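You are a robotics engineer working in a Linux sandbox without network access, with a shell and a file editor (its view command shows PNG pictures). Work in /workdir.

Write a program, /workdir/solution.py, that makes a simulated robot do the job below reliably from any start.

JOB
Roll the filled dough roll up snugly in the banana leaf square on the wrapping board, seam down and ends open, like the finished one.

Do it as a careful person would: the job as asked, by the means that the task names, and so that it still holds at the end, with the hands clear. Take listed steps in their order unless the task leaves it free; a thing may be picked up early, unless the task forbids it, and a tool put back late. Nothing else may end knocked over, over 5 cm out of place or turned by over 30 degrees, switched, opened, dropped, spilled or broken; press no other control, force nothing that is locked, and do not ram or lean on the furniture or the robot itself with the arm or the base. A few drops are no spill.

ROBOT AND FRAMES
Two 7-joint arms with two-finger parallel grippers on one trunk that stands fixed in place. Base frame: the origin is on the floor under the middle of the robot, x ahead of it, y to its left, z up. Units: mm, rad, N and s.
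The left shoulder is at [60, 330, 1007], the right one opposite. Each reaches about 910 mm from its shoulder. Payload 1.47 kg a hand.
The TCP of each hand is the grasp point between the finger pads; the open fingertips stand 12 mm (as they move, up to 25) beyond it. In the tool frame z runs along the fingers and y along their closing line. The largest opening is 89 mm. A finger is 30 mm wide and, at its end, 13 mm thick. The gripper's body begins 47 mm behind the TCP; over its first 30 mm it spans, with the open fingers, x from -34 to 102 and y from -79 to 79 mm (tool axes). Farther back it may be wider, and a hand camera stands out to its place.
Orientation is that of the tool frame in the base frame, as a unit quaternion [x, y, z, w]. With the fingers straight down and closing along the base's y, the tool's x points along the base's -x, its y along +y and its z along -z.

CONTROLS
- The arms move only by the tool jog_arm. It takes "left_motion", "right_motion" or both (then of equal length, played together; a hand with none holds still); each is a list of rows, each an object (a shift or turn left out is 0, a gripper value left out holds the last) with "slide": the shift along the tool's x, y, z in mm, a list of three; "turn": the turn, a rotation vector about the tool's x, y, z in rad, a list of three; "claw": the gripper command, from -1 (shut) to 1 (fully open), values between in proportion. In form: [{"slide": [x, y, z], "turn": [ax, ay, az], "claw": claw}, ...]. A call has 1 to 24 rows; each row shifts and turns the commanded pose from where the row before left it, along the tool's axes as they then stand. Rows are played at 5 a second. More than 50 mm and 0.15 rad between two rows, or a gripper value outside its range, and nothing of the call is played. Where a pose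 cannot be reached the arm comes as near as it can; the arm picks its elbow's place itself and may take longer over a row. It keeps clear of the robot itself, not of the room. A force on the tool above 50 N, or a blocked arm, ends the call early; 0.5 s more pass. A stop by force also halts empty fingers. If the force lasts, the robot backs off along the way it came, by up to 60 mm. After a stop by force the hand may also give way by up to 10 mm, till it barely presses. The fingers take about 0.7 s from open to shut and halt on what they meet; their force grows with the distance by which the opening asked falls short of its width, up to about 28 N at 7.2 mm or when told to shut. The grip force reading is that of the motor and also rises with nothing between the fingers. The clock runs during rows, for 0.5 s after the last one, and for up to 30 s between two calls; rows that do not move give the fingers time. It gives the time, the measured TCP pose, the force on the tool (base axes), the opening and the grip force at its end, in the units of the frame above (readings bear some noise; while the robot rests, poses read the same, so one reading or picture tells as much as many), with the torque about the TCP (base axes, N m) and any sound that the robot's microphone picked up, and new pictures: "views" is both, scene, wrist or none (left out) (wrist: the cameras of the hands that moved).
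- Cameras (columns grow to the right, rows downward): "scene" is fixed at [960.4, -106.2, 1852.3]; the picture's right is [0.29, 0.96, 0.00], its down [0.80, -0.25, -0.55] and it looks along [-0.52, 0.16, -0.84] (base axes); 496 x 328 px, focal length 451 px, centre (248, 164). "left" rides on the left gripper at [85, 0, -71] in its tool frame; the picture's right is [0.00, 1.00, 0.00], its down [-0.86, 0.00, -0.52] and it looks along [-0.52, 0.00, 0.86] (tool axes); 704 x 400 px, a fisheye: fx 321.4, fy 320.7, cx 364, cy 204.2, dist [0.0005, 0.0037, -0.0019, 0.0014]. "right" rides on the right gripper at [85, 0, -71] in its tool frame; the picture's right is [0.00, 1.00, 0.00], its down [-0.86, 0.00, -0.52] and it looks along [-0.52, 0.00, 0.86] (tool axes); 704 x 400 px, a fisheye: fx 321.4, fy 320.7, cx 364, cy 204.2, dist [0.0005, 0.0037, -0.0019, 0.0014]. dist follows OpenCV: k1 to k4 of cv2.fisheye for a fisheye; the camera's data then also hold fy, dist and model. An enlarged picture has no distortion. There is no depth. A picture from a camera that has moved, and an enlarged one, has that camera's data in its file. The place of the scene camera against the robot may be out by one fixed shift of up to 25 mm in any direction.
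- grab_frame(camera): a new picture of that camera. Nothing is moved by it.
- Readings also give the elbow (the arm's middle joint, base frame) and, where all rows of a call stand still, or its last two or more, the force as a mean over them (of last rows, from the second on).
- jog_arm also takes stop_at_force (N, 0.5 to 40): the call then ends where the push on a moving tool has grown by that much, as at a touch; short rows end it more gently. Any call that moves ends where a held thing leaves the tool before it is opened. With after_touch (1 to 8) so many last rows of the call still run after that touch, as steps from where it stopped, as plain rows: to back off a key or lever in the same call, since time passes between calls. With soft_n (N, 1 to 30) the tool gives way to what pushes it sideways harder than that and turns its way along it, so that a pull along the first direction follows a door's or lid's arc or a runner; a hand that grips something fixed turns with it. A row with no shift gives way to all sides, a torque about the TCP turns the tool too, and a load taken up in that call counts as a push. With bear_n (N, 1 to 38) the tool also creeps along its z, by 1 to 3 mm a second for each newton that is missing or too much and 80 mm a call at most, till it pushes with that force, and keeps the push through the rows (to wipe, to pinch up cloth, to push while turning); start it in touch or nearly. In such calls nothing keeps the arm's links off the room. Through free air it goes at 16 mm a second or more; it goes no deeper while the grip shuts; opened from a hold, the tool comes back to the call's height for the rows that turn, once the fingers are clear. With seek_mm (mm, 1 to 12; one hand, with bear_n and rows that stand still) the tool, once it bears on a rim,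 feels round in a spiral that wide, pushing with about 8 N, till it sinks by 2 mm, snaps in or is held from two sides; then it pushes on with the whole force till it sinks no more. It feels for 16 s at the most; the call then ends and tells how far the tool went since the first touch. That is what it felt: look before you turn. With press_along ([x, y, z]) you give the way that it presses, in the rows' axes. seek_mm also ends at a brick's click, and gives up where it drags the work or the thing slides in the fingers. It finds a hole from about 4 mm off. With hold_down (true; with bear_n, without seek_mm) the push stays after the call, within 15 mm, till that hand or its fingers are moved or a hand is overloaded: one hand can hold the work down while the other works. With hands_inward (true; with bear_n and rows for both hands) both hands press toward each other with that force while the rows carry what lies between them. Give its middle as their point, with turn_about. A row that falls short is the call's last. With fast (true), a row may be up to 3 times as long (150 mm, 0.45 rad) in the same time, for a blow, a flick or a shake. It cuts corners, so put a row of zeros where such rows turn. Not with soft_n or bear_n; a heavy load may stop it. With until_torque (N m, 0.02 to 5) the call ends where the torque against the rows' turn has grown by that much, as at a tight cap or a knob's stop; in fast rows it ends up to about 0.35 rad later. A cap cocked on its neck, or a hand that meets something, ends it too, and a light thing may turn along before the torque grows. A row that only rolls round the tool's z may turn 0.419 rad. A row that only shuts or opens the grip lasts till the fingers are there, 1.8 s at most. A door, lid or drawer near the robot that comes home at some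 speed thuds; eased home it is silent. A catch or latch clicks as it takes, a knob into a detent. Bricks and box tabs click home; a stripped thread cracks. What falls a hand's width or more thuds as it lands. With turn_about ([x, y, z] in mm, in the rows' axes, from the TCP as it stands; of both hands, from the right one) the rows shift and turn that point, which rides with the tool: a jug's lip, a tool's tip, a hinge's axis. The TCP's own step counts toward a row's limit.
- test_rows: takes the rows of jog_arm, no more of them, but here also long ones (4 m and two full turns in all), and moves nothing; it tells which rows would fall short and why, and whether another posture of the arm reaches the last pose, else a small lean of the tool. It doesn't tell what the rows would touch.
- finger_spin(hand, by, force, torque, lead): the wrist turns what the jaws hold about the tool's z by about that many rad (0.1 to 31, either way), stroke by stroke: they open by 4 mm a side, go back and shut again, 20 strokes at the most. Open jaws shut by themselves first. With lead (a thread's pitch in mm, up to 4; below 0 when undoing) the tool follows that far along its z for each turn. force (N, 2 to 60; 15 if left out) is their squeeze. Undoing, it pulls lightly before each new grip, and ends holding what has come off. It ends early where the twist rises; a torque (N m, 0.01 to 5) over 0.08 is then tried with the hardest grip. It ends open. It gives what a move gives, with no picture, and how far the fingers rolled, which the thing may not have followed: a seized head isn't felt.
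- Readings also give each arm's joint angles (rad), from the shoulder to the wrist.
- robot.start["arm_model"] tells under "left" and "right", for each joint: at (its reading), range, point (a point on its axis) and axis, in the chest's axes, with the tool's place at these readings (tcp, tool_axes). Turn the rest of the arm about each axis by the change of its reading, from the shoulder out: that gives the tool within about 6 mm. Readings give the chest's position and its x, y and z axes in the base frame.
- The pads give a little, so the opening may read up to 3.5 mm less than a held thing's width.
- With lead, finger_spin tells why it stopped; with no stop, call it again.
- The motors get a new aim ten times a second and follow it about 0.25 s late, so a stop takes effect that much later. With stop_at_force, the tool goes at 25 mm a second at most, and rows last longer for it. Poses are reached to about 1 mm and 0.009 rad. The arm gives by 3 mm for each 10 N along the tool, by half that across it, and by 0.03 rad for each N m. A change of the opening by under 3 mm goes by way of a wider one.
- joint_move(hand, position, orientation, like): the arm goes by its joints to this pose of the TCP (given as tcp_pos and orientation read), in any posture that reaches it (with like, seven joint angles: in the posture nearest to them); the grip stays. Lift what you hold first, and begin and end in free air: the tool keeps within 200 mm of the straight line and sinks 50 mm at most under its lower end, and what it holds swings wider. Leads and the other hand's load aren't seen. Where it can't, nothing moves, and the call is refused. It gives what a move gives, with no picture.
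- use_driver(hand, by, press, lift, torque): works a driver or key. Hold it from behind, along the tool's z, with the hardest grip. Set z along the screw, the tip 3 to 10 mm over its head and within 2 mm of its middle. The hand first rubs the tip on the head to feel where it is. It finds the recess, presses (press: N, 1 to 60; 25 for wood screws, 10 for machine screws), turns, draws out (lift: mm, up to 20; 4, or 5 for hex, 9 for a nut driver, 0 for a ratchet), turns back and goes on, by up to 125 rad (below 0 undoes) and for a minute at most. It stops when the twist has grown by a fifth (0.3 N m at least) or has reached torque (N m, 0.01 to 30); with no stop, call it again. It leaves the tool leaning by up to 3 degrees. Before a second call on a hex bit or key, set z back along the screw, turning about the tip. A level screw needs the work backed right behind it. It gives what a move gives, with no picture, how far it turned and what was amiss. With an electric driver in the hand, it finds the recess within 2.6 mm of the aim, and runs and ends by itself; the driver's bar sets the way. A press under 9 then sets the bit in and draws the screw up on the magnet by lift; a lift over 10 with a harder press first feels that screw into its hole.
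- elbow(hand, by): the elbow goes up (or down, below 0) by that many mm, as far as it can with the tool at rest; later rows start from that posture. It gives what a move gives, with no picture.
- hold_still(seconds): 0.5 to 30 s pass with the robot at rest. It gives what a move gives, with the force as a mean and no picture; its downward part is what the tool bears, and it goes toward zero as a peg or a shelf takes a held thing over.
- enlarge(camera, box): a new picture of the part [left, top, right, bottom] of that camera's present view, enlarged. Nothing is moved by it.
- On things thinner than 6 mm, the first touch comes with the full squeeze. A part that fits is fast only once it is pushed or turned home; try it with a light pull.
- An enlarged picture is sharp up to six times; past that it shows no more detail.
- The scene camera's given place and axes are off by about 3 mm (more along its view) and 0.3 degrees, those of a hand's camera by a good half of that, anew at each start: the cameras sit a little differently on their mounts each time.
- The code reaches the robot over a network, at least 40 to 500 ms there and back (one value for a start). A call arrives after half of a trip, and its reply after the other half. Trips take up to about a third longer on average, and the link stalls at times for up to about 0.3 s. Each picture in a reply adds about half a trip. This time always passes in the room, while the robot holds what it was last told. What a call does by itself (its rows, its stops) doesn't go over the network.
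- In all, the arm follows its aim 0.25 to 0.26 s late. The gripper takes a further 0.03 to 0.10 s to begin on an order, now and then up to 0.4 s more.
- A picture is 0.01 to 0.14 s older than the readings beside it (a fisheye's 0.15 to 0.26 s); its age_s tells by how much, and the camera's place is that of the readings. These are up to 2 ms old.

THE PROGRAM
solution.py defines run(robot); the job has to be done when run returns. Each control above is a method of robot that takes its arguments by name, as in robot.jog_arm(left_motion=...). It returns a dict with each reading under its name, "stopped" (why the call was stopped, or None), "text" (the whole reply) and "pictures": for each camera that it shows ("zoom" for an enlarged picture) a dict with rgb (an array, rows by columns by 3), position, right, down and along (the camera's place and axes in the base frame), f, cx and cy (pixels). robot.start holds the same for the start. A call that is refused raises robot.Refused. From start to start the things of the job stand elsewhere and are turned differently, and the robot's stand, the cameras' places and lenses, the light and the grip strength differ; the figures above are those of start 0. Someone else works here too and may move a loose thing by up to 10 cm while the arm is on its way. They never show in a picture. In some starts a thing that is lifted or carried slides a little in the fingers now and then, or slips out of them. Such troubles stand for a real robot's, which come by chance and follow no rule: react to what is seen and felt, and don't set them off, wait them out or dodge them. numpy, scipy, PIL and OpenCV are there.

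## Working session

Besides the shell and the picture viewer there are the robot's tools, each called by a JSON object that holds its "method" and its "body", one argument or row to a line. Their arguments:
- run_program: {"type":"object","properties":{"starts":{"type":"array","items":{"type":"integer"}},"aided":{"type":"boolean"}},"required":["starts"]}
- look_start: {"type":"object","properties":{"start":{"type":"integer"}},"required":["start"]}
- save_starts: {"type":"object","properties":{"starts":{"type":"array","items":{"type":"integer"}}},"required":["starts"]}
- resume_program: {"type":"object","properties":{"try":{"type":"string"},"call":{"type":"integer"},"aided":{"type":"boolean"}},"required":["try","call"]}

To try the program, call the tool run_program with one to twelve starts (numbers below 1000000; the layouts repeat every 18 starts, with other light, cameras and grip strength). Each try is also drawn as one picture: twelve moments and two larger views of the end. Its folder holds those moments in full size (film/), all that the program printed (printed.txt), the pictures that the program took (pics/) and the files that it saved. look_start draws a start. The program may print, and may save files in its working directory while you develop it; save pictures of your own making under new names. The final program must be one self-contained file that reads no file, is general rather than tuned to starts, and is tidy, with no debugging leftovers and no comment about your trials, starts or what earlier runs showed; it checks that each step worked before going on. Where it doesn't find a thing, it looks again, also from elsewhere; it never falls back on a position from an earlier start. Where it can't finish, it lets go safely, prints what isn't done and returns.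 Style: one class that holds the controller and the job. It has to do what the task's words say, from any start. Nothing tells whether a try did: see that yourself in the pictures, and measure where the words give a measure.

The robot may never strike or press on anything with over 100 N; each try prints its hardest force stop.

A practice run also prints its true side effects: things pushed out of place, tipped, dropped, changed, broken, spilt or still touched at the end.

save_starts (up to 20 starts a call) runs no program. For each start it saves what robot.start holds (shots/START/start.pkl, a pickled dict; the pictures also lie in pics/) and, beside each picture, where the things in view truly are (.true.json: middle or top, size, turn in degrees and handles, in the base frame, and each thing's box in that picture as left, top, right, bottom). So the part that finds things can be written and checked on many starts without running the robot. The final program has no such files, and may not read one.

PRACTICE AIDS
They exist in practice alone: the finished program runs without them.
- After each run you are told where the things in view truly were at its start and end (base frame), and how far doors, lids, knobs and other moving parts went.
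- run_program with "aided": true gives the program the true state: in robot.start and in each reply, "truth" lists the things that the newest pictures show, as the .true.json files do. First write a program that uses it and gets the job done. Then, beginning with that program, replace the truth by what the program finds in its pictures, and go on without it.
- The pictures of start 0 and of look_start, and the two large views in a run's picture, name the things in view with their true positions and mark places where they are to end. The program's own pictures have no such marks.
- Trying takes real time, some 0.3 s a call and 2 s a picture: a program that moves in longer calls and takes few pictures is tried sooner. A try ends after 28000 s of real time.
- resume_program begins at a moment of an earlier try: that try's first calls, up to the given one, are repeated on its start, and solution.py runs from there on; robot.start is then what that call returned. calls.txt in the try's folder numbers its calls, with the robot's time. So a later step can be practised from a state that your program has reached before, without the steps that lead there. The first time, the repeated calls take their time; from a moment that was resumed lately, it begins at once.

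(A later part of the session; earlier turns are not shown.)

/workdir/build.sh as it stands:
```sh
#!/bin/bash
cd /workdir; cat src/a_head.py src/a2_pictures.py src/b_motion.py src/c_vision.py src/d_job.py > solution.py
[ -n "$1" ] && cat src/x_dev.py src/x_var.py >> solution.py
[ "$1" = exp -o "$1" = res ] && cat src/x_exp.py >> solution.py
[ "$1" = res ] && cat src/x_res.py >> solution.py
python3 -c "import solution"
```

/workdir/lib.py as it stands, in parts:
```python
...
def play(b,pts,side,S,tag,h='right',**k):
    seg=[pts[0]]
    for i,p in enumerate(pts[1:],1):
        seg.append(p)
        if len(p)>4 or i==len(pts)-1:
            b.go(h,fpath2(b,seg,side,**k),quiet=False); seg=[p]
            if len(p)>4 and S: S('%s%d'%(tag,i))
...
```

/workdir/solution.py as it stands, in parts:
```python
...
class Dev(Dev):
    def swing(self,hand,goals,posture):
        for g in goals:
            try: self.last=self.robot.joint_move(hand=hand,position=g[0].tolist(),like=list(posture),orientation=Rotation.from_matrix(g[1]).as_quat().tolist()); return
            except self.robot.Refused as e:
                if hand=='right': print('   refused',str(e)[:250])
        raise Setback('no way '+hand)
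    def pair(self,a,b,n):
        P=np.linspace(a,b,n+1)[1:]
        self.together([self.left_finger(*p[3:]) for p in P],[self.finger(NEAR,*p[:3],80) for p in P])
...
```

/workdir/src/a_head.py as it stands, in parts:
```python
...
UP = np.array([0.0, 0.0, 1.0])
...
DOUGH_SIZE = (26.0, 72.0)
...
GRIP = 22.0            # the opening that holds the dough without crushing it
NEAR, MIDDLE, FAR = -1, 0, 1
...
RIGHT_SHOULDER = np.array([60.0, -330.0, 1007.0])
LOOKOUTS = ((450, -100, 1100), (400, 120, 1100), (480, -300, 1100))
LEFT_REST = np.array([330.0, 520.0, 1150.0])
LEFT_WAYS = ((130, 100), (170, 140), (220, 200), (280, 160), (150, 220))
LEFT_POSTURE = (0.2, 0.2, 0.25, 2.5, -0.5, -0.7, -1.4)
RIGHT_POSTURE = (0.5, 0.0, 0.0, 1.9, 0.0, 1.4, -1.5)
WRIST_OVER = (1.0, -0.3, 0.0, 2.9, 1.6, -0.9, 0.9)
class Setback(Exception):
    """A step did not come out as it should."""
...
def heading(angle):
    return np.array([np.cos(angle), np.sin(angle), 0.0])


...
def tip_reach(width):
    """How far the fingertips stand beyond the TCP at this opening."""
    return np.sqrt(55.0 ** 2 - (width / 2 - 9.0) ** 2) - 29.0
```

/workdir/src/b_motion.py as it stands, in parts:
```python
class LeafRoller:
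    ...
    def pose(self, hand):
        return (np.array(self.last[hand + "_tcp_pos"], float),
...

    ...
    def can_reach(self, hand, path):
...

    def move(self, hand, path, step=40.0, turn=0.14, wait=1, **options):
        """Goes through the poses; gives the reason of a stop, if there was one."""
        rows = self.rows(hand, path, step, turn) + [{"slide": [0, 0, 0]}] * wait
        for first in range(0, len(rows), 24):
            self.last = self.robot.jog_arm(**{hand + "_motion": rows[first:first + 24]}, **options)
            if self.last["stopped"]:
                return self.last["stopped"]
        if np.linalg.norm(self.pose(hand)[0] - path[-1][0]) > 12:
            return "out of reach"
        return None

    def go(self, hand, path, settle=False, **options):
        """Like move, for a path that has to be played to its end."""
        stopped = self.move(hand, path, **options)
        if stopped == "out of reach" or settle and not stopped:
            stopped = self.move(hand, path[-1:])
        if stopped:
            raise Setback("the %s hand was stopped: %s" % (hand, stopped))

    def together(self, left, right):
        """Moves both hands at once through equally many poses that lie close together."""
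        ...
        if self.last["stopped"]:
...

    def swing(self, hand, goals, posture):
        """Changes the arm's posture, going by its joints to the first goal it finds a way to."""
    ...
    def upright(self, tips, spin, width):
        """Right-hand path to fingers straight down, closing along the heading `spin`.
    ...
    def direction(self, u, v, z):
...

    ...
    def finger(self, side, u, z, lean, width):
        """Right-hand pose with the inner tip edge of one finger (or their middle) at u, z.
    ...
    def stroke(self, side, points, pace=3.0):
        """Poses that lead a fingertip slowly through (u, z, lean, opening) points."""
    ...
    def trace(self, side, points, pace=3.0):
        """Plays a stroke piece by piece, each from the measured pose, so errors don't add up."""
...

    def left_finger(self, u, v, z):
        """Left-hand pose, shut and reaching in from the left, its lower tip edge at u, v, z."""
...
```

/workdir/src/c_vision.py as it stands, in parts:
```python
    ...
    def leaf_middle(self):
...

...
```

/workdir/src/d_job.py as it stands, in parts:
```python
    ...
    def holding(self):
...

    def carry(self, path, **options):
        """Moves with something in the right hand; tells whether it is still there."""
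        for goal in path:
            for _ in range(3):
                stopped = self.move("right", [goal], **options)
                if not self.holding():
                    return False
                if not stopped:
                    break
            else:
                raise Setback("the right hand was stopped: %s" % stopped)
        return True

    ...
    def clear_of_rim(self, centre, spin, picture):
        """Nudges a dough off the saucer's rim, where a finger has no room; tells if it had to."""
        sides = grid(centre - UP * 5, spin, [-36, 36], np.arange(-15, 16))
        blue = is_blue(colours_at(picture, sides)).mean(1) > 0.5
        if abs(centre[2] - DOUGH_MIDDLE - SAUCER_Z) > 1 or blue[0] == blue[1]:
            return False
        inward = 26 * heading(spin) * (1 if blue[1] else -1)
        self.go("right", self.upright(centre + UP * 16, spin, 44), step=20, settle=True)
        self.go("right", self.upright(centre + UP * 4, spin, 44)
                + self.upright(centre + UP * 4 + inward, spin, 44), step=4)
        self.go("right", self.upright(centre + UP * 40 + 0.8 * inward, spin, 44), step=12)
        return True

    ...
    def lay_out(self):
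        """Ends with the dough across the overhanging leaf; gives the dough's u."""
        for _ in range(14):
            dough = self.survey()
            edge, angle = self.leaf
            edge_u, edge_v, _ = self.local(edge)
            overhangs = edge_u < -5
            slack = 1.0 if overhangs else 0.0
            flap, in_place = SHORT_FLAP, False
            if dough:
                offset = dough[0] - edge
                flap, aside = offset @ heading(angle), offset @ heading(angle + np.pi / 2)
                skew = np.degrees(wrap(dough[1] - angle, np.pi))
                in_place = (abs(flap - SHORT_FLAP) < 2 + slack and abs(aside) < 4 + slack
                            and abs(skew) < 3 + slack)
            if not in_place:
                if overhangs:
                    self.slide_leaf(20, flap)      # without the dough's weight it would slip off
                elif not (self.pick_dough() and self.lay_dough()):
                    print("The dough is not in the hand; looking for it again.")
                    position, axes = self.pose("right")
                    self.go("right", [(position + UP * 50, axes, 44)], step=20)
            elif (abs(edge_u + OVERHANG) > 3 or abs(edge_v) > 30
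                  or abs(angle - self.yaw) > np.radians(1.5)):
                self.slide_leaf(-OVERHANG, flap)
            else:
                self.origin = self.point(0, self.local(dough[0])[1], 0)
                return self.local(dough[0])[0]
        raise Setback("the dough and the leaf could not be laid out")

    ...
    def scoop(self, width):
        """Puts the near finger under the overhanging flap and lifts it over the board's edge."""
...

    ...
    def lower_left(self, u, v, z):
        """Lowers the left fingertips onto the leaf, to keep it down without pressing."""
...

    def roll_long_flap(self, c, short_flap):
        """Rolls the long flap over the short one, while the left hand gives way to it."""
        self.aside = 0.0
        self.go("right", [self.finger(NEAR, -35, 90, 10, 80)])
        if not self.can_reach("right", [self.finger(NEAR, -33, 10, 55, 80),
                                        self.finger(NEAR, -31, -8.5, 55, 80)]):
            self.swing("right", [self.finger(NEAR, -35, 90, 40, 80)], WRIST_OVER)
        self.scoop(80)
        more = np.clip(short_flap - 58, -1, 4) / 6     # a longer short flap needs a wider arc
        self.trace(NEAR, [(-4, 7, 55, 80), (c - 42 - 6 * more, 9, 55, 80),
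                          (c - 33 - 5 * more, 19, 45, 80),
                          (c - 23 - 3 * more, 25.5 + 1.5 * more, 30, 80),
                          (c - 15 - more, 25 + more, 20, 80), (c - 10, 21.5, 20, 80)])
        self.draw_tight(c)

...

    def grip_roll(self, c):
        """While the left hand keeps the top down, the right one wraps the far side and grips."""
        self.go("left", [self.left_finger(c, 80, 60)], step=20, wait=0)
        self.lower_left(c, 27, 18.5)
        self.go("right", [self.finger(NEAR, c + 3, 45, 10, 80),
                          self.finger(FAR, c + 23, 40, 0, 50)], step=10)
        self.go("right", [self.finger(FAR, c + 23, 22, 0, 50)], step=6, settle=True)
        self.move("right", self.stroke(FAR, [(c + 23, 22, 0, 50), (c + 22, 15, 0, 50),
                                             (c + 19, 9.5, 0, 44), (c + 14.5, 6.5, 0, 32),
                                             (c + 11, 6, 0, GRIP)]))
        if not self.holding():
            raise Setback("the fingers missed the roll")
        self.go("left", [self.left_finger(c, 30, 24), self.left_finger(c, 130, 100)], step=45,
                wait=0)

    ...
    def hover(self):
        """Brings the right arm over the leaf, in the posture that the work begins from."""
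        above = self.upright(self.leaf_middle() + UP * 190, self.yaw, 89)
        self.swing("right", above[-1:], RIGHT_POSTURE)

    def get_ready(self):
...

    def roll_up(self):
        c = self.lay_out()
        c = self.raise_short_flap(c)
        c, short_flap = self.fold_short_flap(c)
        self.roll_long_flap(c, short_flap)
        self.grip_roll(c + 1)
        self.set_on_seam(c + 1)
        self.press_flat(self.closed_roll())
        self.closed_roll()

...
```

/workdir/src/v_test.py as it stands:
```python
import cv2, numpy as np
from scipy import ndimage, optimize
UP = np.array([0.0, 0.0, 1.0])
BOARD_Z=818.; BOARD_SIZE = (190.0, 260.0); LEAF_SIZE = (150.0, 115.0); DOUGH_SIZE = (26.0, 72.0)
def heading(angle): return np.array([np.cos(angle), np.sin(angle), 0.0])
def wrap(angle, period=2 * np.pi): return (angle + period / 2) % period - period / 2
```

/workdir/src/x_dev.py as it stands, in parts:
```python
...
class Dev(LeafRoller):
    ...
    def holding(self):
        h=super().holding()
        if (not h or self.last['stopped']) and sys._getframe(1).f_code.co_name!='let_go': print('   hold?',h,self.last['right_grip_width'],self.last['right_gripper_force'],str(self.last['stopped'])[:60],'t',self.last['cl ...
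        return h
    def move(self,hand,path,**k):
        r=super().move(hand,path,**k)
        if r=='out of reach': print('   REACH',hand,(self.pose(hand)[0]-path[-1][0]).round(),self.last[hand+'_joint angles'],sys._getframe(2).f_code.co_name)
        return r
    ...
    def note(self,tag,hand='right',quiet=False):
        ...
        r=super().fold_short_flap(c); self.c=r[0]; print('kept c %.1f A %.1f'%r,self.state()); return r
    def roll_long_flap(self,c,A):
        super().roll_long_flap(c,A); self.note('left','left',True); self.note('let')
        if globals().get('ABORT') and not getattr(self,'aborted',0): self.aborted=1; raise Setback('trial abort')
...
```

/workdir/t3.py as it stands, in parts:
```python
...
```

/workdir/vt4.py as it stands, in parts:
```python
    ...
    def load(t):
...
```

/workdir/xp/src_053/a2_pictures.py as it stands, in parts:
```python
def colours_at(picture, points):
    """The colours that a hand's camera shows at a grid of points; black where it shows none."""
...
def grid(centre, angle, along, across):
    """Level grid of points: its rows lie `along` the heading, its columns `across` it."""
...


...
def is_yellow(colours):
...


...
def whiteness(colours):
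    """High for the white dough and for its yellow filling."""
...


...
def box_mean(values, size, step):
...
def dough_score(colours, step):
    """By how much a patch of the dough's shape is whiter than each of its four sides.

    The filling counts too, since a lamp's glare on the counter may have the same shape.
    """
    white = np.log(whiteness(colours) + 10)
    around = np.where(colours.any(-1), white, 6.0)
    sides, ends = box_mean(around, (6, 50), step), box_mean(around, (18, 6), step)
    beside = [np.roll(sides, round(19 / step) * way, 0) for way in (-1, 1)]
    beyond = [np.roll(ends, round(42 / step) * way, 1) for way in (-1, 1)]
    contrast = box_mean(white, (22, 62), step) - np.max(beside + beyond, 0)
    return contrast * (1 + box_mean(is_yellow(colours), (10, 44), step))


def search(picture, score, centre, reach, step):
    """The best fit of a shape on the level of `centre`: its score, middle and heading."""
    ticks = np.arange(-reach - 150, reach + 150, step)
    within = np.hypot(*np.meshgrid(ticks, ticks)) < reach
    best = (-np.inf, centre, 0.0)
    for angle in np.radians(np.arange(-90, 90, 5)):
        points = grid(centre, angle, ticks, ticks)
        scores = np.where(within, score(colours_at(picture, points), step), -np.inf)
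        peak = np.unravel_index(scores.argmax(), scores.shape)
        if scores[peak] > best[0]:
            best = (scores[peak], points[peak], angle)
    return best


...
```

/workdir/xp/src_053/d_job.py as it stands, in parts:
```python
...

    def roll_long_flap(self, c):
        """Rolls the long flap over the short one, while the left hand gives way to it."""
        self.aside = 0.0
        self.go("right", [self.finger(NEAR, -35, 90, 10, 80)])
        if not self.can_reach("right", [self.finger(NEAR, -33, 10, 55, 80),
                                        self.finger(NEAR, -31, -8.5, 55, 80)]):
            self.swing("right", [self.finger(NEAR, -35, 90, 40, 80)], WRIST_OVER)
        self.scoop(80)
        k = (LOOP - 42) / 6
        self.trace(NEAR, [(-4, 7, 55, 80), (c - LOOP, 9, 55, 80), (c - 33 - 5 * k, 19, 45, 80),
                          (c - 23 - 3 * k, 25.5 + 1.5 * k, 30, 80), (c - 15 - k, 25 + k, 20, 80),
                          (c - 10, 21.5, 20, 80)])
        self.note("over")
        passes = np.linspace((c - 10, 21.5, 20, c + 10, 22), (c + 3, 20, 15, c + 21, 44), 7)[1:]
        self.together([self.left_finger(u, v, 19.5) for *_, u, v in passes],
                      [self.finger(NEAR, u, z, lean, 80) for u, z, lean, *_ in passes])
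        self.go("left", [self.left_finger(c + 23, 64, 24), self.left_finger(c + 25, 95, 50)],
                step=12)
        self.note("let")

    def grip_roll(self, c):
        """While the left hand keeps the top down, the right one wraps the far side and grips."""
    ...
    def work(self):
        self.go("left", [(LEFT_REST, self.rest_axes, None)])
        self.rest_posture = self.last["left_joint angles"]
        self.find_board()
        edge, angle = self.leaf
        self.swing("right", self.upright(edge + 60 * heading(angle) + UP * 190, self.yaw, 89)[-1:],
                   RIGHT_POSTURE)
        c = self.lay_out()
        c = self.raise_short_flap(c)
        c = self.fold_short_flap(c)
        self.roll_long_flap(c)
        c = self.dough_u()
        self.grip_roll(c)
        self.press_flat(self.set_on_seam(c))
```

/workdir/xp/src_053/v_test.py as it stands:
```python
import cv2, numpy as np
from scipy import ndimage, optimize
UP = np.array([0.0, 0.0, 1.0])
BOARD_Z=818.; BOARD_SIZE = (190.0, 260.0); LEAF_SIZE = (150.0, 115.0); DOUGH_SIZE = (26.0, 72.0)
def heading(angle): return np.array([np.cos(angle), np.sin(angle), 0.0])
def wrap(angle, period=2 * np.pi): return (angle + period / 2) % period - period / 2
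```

View /workdir/m.png

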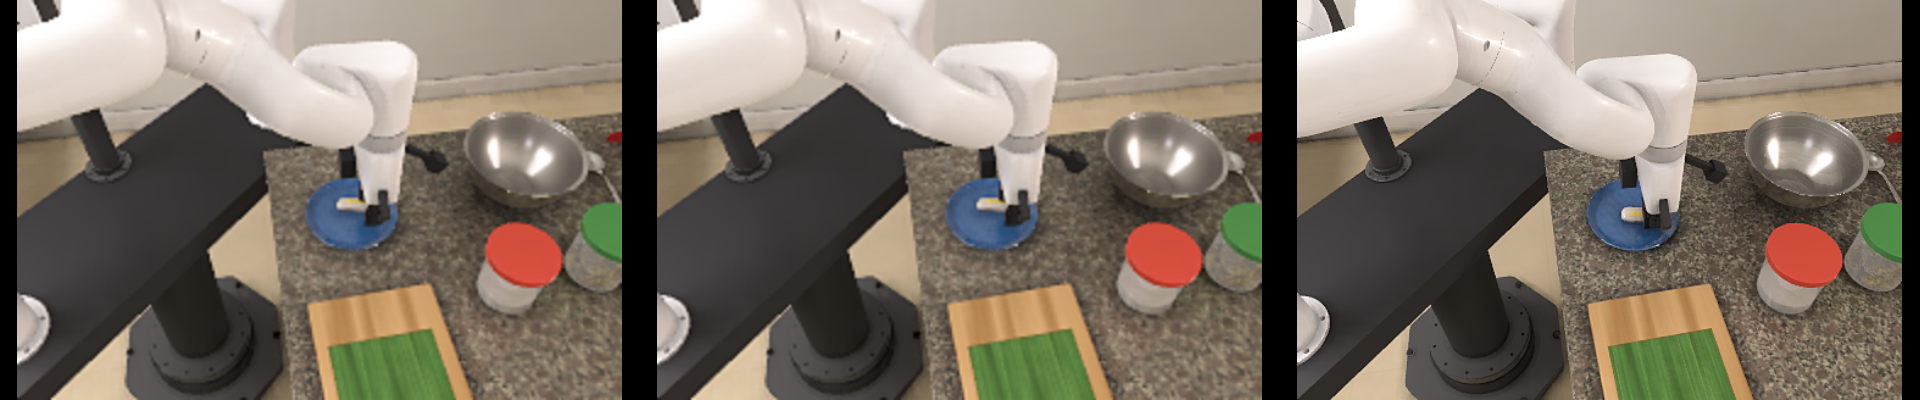

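```bash
cd /workdir; ls shots | tr '\n' ' '; python3 - <<'E'
import json,glob,os,numpy as np
for s in sorted(map(int,os.listdir('shots'))):
    th={}
    for c in ['scene','left','right']:
        for t in json.load(open(f'shots/{s}/pics/000_{c}.true.json'))['things']: th[t['name']]=t
    d=th.get('filled dough roll'); b=th.get('blue saucer'); l=th.get('banana leaf square')
    print(s,s%18,d and d['centre'],d and d['yaw'],b and b['centre'],l and l['centre'],d and round(np.hypot(d['centre'][0]-60,d['centre'][1]+330)))
E
```

```text
0 1 10 11 12 13 14 15 16 17 2 3 4 5 6 7 8 9 0 0 [439.0, 258.0, 813.0] -118.0 [428.0, 241.0, 808.0] [597.0, 21.0, 818.0] 700
1 1 [462.0, 147.0, 813.0] 34.0 [463.0, 186.0, 808.0] [646.0, 17.0, 818.0] 624
2 2 [450.0, 54.0, 813.0] -1.0 [448.0, 83.0, 808.0] [638.0, -140.0, 818.0] 547
3 3 [514.0, 119.0, 813.0] 112.0 [489.0, 130.0, 808.0] [662.0, -61.0, 818.0] 639
4 4 [520.0, 202.0, 808.0] 119.0 [449.0, 140.0, 808.0] [636.0, -62.0, 818.0] 703
5 5 [389.0, -14.0, 808.0] -65.0 [470.0, 39.0, 808.0] [652.0, -128.0, 818.0] 456
6 6 [356.0, 176.0, 808.0] -162.0 [435.0, 74.0, 808.0] [628.0, -74.0, 818.0] 586
7 7 [498.0, 108.0, 813.0] 114.0 [455.0, 86.0, 808.0] [615.0, -92.0, 818.0] 619
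8 8 [481.0, 163.0, 813.0] -176.0 [494.0, 120.0, 808.0] [445.0, -141.0, 818.0] 648
9 9 [461.0, 132.0, 813.0] 16.0 [468.0, 86.0, 808.0] [615.0, -148.0, 818.0] 612
10 10 [384.0, 150.0, 813.0] 57.0 [406.0, 137.0, 808.0] [435.0, -150.0, 818.0] 579
11 11 [487.0, 124.0, 813.0] -126.0 [479.0, 155.0, 808.0] [629.0, -87.0, 818.0] 623
12 12 [419.0, 151.0, 813.0] -136.0 [388.0, 143.0, 808.0] [590.0, -64.0, 818.0] 600
13 13 [445.0, 24.0, 813.0] 174.0 [440.0, 69.0, 808.0] [607.0, -158.0, 818.0] 523
14 14 [390.0, 218.0, 808.0] -123.0 [441.0, 132.0, 808.0] [666.0, -33.0, 818.0] 640
15 15 [342.0, 28.0, 808.0] 63.0 [435.0, 4.0, 808.0] [614.0, -174.0, 818.0] 456
16 16 [495.0, 193.0, 813.0] -121.0 [460.0, 205.0, 808.0] [567.0, -65.0, 818.0] 680
17 17 [369.0, 200.0, 813.0] -43.0 [369.0, 200.0, 808.0] [532.0, -34.0, 818.0] 613
```

```bash
cd /workdir; python3 - <<'E'
import pickle,glob,numpy as np
for r in sorted(glob.glob('runs/05[4789]*')):
    first={}; out=[]
    for f in sorted(glob.glob(r+'/k*.pkl')):
        T=pickle.load(open(f,'rb'))['truth']
        for n,t in T.items():
            c=np.array(t['centre'])
            if n in first and np.linalg.norm(c-first[n])>6 and n!='banana leaf': out.append('%s:%s %d'%(f.split('/')[-1][:12],n[:12],np.linalg.norm(c-first[n])))
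            first[n]=c
        if 'lay_dough' in f: break
    print(r[5:],[o for o in out if not ('lay_' in o and 'filled' in o)])
E
```

```text
054_start0 []
054_start11 []
054_start13 ['k06_locate_d:filled dough 15']
054_start14 ['k06_survey.p:filled dough 310', 'k06_survey.p:blue saucer 11']
054_start16 ['k06_survey.p:filled dough 257']
054_start2 []
054_start4 ['k06_lay_doug:blue saucer 9']
054_start5 ['k06_lay_doug:blue saucer 12']
054_start7 ['k06_locate_d:filled dough 9', 'k11_locate_d:filled dough 68']
054_start9 ['k06_locate_d:filled dough 13']
057_start0 []
057_start10 []
057_start13 ['k06_locate_d:filled dough 15']
057_start14 ['k06_lay_doug:blue saucer 8']
057_start15 ['k06_lay_doug:blue saucer 12']
057_start2 ['k06_survey.p:filled dough 195']
057_start3 []
057_start4 ['k06_lay_doug:blue saucer 12']
057_start6 []
057_start7 ['k06_locate_d:filled dough 10', 'k08_survey.p:filled dough 186']
057_start8 ['k06_locate_d:filled dough 11']
057_start9 ['k06_locate_d:filled dough 14']
058_start0 []
058_start10 []
058_start13 ['k06_locate_d:filled dough 15']
058_start14 ['k06_lay_doug:blue saucer 7']
058_start15 ['k06_survey.p:filled dough 304', 'k06_survey.p:blue saucer 10']
058_start2 []
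058_start3 []
058_start4 ['k06_lay_doug:blue saucer 10']
058_start6 []
058_start7 ['k06_locate_d:filled dough 9']
058_start8 ['k06_locate_d:filled dough 12']
058_start9 ['k06_locate_d:filled dough 13']
059_start0 []
059_start1 []
059_start10 []
059_start11 []
059_start12 []
059_start13 ['k06_locate_d:filled dough 15']
059_start14 ['k06_lay_doug:blue saucer 8']
059_start17 []
059_start5 []
059_start6 []
059_start7 ['k06_locate_d:filled dough 10', 'k08_survey.p:filled dough 167']
059_start8 ['k06_locate_d:filled dough 11']
```

```bash
cd /workdir; cat > vt6.py <<'E'
import pickle,glob,numpy as np,sys
from multiprocessing import Pool
np.set_printoptions(precision=2,suppress=True,linewidth=200)
exec(open('src/v_test.py').read()+open('src/a2_pictures.py').read())
def parts(colours,step):
    white = np.log(whiteness(colours) + 10)
    around = np.where(colours.any(-1), white, 6.0)
    sides, ends = box_mean(around, (6, 50), step), box_mean(around, (18, 6), step)
    beside = [np.roll(sides, round(19 / step) * way, 0) for way in (-1, 1)]
    beyond = [np.roll(ends, round(42 / step) * way, 1) for way in (-1, 1)]
    m=box_mean(white, (22, 62), step); S=np.sort(beside+beyond,0); Y=box_mean(is_yellow(colours), (10, 44), step)
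    Yr=box_mean(is_yellow(colours), (26, 72), step)
    return m-S[3],m-S[2],Y,Yr
def scores(c,step):
    a,b,Y,Yr=parts(c,step)
    return [a*(1+Y),(a+b)/2*(1+Y),np.minimum(b,2*a)*(1+Y)*(a>0),a*(1+Y)+np.maximum(Y-Yr,0)*np.clip(b,0,1)*1.5]
def one(f):
    d=pickle.load(open(f,'rb')); t=d['truth'].get('filled dough roll'); wide='wide' in f; p=d['pic']
    c=np.array([550,0,818.]) if wide else np.array([*d['tcp'][0][:2],818.]); reach,step=(520,3) if wide else (130,2)
    ticks = np.arange(-reach - 150, reach + 150, step); within = np.hypot(*np.meshgrid(ticks, ticks)) < reach
    tp=None
    if t: r=np.array(t['centre'])-p['position']; tp=p['position']+r*(818-p['position'][2])/r[2]
    T=np.full(4,-9.); F=np.full(4,-9.); FP=[0]*4
    for a in np.radians(np.arange(-90,90,5)):
        P=grid(c,a,ticks,ticks); near=np.linalg.norm(P-tp,axis=-1)<30 if t else within&False
        ok=within&~near&(np.hypot(P[...,0]-60,P[...,1]+330)<740)
        for i,s in enumerate(scores(colours_at(p,P),step)):
            if (near&within).any(): T[i]=max(T[i],s[near&within].max())
            s=np.where(ok,s,-9)
            if s.max()>F[i]: F[i]=s.max(); FP[i]=P[np.unravel_index(s.argmax(),s.shape)][:2].round()
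    return f[5:],T,F,FP[3]
fs=sorted(glob.glob('runs/05[49]*/k*wide*')+glob.glob('runs/05[49]*/k*locate*')+glob.glob('runs/05[49]*/k*survey*'))
R=Pool(8).map(one,fs); pickle.dump(R,open('vt6.pkl','wb'))
for kind in ('wide','locate','survey'):
    r=[x for x in R if kind in x[0]]; T=np.array([x[1] for x in r]); F=np.array([x[2] for x in r]); print(kind,len(r))
    for x in sorted([x for x in r if x[1][0]>-9],key=lambda x:x[1][0])[:6]: print('  lowT',*x)
    for x in sorted(r,key=lambda x:-x[2][3])[:5]: print('  hiF',*x)
E
nproc; time python3 vt6.py
```

```text
2
wide 112
  lowT 054_start9/k17_wide_views.pkl [-0.04 -0.   -0.   -0.04] [0.54 0.54 0.65 0.54] [ 758. -269.]
  lowT 054_start9/k22_wide_views.pkl [-0.02 -0.02 -0.   -0.02] [0.48 0.49 0.59 0.48] [ 761. -269.]
  lowT 054_start13/k23_wide_views.pkl [-0.    0.02 -0.   -0.  ] [0.34 0.44 0.56 0.34] [ 765. -266.]
  lowT 054_start9/k18_wide_views.pkl [0.   0.04 0.   0.  ] [0.35 0.44 0.47 0.35] [ 763. -266.]
  lowT 054_start13/k18_wide_views.pkl [0.   0.02 0.01 0.  ] [0.36 0.44 0.58 0.36] [ 768. -269.]
  lowT 054_start0/k23_wide_views.pkl [0.   0.01 0.01 0.  ] [0.33 0.33 0.41 0.33] [ 747. -232.]
  hiF 054_start0/k21_wide_views.pkl [0.07 0.08 0.09 0.07] [0.72 0.76 0.85 0.72] [ 729. -101.]
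  hiF 054_start0/k26_wide_views.pkl [0.06 0.07 0.08 0.06] [0.72 0.77 0.87 0.72] [ 729. -101.]
  hiF 054_start16/k00_wide_views.pkl [2.08 2.24 2.54 2.85] [0.61 0.65 0.72 0.72] [501. 218.]
  hiF 054_start11/k00_wide_views.pkl [2.18 2.21 2.47 2.79] [0.57 0.64 0.8  0.65] [491. 150.]
  hiF 059_start11/k00_wide_views.pkl [2.15 2.24 2.56 2.89] [0.53 0.62 0.74 0.63] [495. 149.]
locate 76
  lowT 054_start7/k50_locate_dough.pkl [0.15 0.16 0.19 0.15] [0.2  0.26 0.28 0.2 ] [ 678. -152.]
  lowT 059_start5/k07_locate_dough.pkl [0.56 0.68 0.85 0.87] [0.52 0.54 0.67 0.52] [519. -23.]
  lowT 059_start5/k05_locate_dough.pkl [0.58 0.69 0.89 0.91] [0.49 0.49 0.57 0.49] [519. -25.]
  lowT 054_start5/k05_locate_dough.pkl [0.59 0.69 0.89 0.92] [0.5  0.52 0.58 0.5 ] [519. -25.]
  lowT 054_start14/k05_locate_dough.pkl [0.81 0.87 1.   1.21] [0.45 0.56 0.74 0.45] [361. 101.]
  lowT 059_start14/k05_locate_dough.pkl [0.82 0.9  1.03 1.2 ] [0.46 0.53 0.69 0.46] [359. 103.]
  hiF 054_start7/k14_locate_dough.pkl [2.49 2.6  2.7  3.31] [0.76 0.78 0.88 0.88] [448.  67.]
  hiF 054_start7/k15_locate_dough.pkl [2.46 2.52 2.58 3.27] [0.73 0.77 0.9  0.83] [448.  67.]
  hiF 059_start13/k07_locate_dough.pkl [2.44 2.5  2.56 3.24] [0.71 0.76 0.86 0.82] [422.  53.]
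  hiF 059_start13/k05_locate_dough.pkl [2.63 2.67 2.74 3.41] [0.71 0.79 0.9  0.81] [422.  39.]
  hiF 054_start13/k05_locate_dough.pkl [2.74 2.77 2.81 3.55] [0.7  0.79 0.91 0.81] [418.  36.]
survey 96
  lowT 054_start0/k24_survey.pkl [0.05 0.08 0.08 0.05] [0.24 0.25 0.27 0.24] [ 558. -127.]
  lowT 054_start0/k19_survey.pkl [0.05 0.09 0.09 0.05] [0.24 0.25 0.3  0.24] [ 559. -128.]
  lowT 054_start7/k24_survey.pkl [0.07 0.09 0.11 0.07] [0.39 0.39 0.41 0.39] [ 597. -252.]
  lowT 054_start9/k20_survey.pkl [0.07 0.11 0.12 0.07] [0.31 0.33 0.4  0.31] [ 648. -140.]
  lowT 054_start9/k15_survey.pkl [0.07 0.11 0.09 0.07] [0.33 0.33 0.4  0.33] [ 647. -140.]
  lowT 054_start14/k22_survey.pkl [0.1  0.12 0.16 0.1 ] [0.17 0.21 0.22 0.17] [693. -76.]
  hiF 054_start16/k06_survey.pkl [2.07 2.3  2.53 3.08] [0.59 0.62 0.67 0.68] [565. -88.]
  hiF 059_start8/k14_survey.pkl [2.1  2.2  2.3  2.99] [0.53 0.58 0.64 0.62] [ 373. -167.]
  hiF 059_start17/k09_survey.pkl [1.96 2.14 2.33 2.87] [0.52 0.56 0.62 0.61] [ 506. -103.]
  hiF 059_start10/k08_survey.pkl [2.07 2.21 2.37 2.96] [0.53 0.54 0.6  0.59] [ 360. -165.]
  hiF 054_start14/k06_survey.pkl [1.62 1.75 1.98 2.45] [0.47 0.51 0.67 0.56] [622. -28.]
real	5m31.501s
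user	10m17.509s
sys	0m32.912s
```

```bash
cd /workdir; cp -r src xp/src_059; python3 - <<'E'
import re
def sub(f,a,b):
    s=open(f).read(); assert s.count(a)==1,(f,a,s.count(a)); open(f,'w').write(s.replace(a,b))
sub('src/a2_pictures.py','''    """By how much a patch of the dough's shape is whiter than each of its four sides.

    The filling counts too, since a lamp's glare on the counter may have the same shape.
    """''','''    """By how much a patch of the dough's shape is whiter than each of its four sides.

    The stripe of filling counts too: a lamp's glare on the counter may have the same shape,
    and at the counter's edge the floor on one side may be as bright as the dough.
    """''')
sub('src/a2_pictures.py','''    contrast = box_mean(white, (22, 62), step) - np.max(beside + beyond, 0)
    return contrast * (1 + box_mean(is_yellow(colours), (10, 44), step))
''','''    least, next_least = np.sort(box_mean(white, (22, 62), step) - (beside + beyond), 0)[:2]
    yellow = is_yellow(colours)
    filling = box_mean(yellow, (10, 44), step)
    stripe = np.maximum(filling - box_mean(yellow, DOUGH_SIZE, step), 0)
    return least * (1 + filling) + 1.5 * stripe * np.clip(next_least, 0, 1)
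''')
sub('src/a2_pictures.py','''        scores = np.where(within, score(colours_at(picture, points), step), -np.inf)
''','''        at_hand = np.linalg.norm((points - RIGHT_SHOULDER)[..., :2], axis=-1) < ARM_REACH
        scores = np.where(within & at_hand, score(colours_at(picture, points), step), -np.inf)
''')
sub('src/a_head.py','''LOOKOUTS =''','''ARM_REACH = 750.0
LOOKOUTS =''')
sub('src/a_head.py','''LEFT_POSTURE =''','''HOVER_WAYS = ((0, 190), (0, 240), (70, 190), (140, 190), (140, 260))
WRIST_WAYS = ((-35, 0, 90), (-35, 0, 130), (-35, -60, 130), (-70, -60, 130), (0, -100, 170))
LEFT_POSTURE =''')
sub('src/b_motion.py','''    def move(self, hand, path, step=40.0, turn=0.14, wait=1, **options):
        """Goes through the poses; gives the reason of a stop, if there was one."""
        rows''','''    def play(self, hand, path, step=40.0, turn=0.14, wait=1, **options):
        rows''')
sub('src/b_motion.py','''    def go(self, hand''','''    def move(self, hand, path, carrying=False, **options):
        """Goes through the poses; gives the reason of a stop, if there was one.

        A flap that slides off a finger also stops the robot, as a lost load: then it goes on.
        """
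        for _ in range(4):
            stopped = self.play(hand, path, **options)
            if "left the tool" not in str(stopped) or carrying and not self.holding():
                break
            gaps = [np.linalg.norm(position - self.pose(hand)[0]) for position, _, _ in path]
            path = path[np.argmin(gaps):]
        return stopped

    def go(self, hand''')
sub('src/d_job.py','''        for goal in path:
            for _ in range(3):
                stopped = self.move("right", [goal], **options)
                if not self.holding():
                    return False
                if not stopped:
                    break
            else:
                raise Setback("the right hand was stopped: %s" % stopped)
''','''        for goal in path:
            stopped = self.move("right", [goal], carrying=True, **options)
            if not self.holding():
                return False
            if stopped:
                raise Setback("the right hand was stopped: %s" % stopped)
''')
sub('src/d_job.py','''        self.go("right", self.upright(centre + UP * 16, spin, 44), step=20, settle=True)
        self.go("right", self.upright(centre - UP * 3, spin, 44), step=5)
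        self.go("right", self.upright(centre - UP * 3, spin, 30)
                + self.upright(centre - UP * 3, spin, GRIP), wait=2)
''','''        self.go("right", self.upright(centre + UP * 16, spin, 40), step=20, settle=True)
        tips = centre - UP * 3
        if self.move("right", self.upright(tips, spin, 40), step=2, stop_at_force=2):
            tips[2] = self.pose("right")[0][2] - tip_reach(40) + 1.5
        self.move("right", self.upright(tips, spin, 30) + self.upright(tips, spin, GRIP), wait=2)
''')
sub('src/d_job.py','''                    position, axes = self.pose("right")
                    self.go("right", [(position + UP * 50, axes, 44)], step=20)
''','''                    position, axes = self.pose("right")
                    self.go("right", [(position, axes, 44), (position + UP * 50, axes, 44)],
                            step=20)
                    self.dough = None
''')
s=open('src/d_job.py').read()
a=s.index('    def roll_long_flap'); b=s.index('    def grip_roll')
s=s[:a]+'''    def roll_long_flap(self, c):
        """Brings the long flap down on the short one from above, and takes the left hand out."""
        self.aside = 0.0
        self.go("right", [self.finger(NEAR, -35, 90, 10, 80)])
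        if not self.can_reach("right", [self.finger(NEAR, -33, 10, 55, 80),
                                        self.finger(NEAR, -31, -8.5, 55, 80)]):
            position, axes, _ = self.finger(NEAR, 0, 0, 40, 80)
            self.swing("right", [(position + self.direction(*way), axes, 80) for way in WRIST_WAYS],
                       WRIST_OVER)
        self.scoop(80)
        self.trace(NEAR, [(-4, 7, 55, 80), (c - 47, 9, 55, 80), (c - 39, 20.5, 45, 80),
                          (c - 29, 28, 35, 80), (c - 19, 30.5, 25, 80), (c - 12, 28, 20, 80),
                          (c - 7, 23, 18, 80)])
        lefts = np.linspace((c + 10, 19, 19.5), (c + 12, 64, 20.5), 7)[1:]
        rights = np.linspace((c - 7, 23, 18, 80), (c - 5, 22, 15, 80), 7)[1:]
        self.together([self.left_finger(*left) for left in lefts],
                      [self.finger(NEAR, *right) for right in rights])
        self.go("left", [self.left_finger(c + 25, 95, 50)], step=20)
        self.trace(NEAR, [(c - 5, 22, 15, 80), (c + 3, 22, 15, 80), (c + 8, 21, 15, 80)])

'''+s[b:]
s=s.replace("self.roll_long_flap(c, short_flap)","self.roll_long_flap(c)")
s=s.replace('''        above = self.upright(self.leaf_middle() + UP * 190, self.yaw, 89)
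        self.swing("right", above[-1:], RIGHT_POSTURE)
''','''        places = [self.leaf_middle() - back * heading(self.yaw) + UP * z for back, z in HOVER_WAYS]
        self.swing("right", [self.upright(place, self.yaw, 89)[-1] for place in places],
                   RIGHT_POSTURE)
''')
open('src/d_job.py','w').write(s)
sub('src/x_dev.py','''    def roll_long_flap(self,c,A):
        super().roll_long_flap(c,A);''','''    def swing(self,hand,goals,posture):
        for i,g in enumerate(goals):
            try: return super().swing(hand,[g],posture)
            except Setback as e:
                if hand=='right': print('   refused',i,sys._getframe(1).f_code.co_name,e)
        raise Setback('no way '+hand)
    def roll_long_flap(self,c):
        super().roll_long_flap(c);''')
sub('src/x_dev.py','''    def move(self,hand,path,**k):
        r=super().move(hand,path,**k)
''','''    def play(self,hand,path,**k):
        r=super().play(hand,path,**k)
        if r and 'stop_at_force' not in k: print('   STOP t%d'%self.last['clock'],r[:70],sys._getframe(2).f_code.co_name,sys._getframe(3).f_code.co_name)
''')
sub('src/x_dev.py',"if (not h or self.last['stopped']) and","if not h and")
sub('src/a2_pictures.py',"box_mean(white, (22, 62), step) - (beside + beyond), 0)[:2]","box_mean(white, (22, 62), step)\n                                - np.array(beside + beyond), 0)[:2]")
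E
cat >> src/v_test.py <<'E'
RIGHT_SHOULDER=np.array([60.,-330,1007]); ARM_REACH=750.
E
cat > src/x_exp.py <<'E'
class Dev(Dev):
    def grip_roll(self, c):
        if not G: super().grip_roll(c); self.note('grip'); return
        c-=.5; w=G
        self.go("left", [self.left_finger(c, 80, 60)], step=20, wait=0)
        self.lower_left(c, 27, 19.5)
        self.go("right", [self.finger(NEAR, c + 7, 45, 15, 80), self.finger(NEAR, c - 33, 36, 22, 58)], step=10)
        self.go("right", [self.finger(NEAR, c - 33, 12, 22, 58)], step=6, settle=True)
        P=[(c-33,12,22,58),(c-32,6,22,58),(c-24,6,22,45),(c-w/2,6,22,w),(c-w/2,6,22,w)]
        self.move('right',self.stroke(NEAR,P)); self.note('hump',quiet=True)
        self.move('right',self.stroke(NEAR,[P[-1],(c-w/2,6,0,w)],2)); 
        print('  tw',self.last['right_grip_width'],self.last['right_gripper_force'],self.last['right_ft_force'])
        self.move('right',[self.finger(MIDDLE,c,6,0,27),self.finger(MIDDLE,c,6,0,GRIP)],wait=2)
        if not self.holding():
            raise Setback("the fingers missed the roll")
        self.go("left", [self.left_finger(c, 30, 24), self.left_finger(c, 130, 100)], step=45, wait=0)
        self.note('grip')
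    def work(self):
        try: self.get_ready(); self.roll_up(); print('DONE')
        except Setback as e: print('SETBACK',e)
    def survey(self): return LeafRoller.survey(self)
E
cat > src/x_var.py <<'E'
VARIANTS={s:dict(G=v) for s,v in {1:0,5:0,12:0,8:0,16:0,0:0, 6:32,10:32,14:32, 3:35,11:35,17:35}.items()}
E
./build.sh exp; python3 t3.py 'runs/059_start5/k0[0578]*'
```

```text
059_start5/k00_wide_views.pkl 1.58 [389.3 -19.8 818. ] [389.0, -14.0, 808.0] 
059_start5/k05_locate_dough.pkl 0.91 [389.1 -10.2 818. ] [389.0, -14.0, 808.0] (array([ 0.2, -2.1,  0. ]), np.float64(-0.6), array([24.1, 71.6]), array([0., 1.]))
059_start5/k07_locate_dough.pkl 0.87 [388.2 -11.1 818. ] [389.0, -14.0, 808.0] (array([ 0.2, -2.4,  0. ]), np.float64(-0.3), array([24. , 70.4]), array([0., 1.]))
059_start5/k08_wide_views.pkl 0.47 [ 745.  -307.2  818. ] [389.0, -14.0, 808.0] 
```

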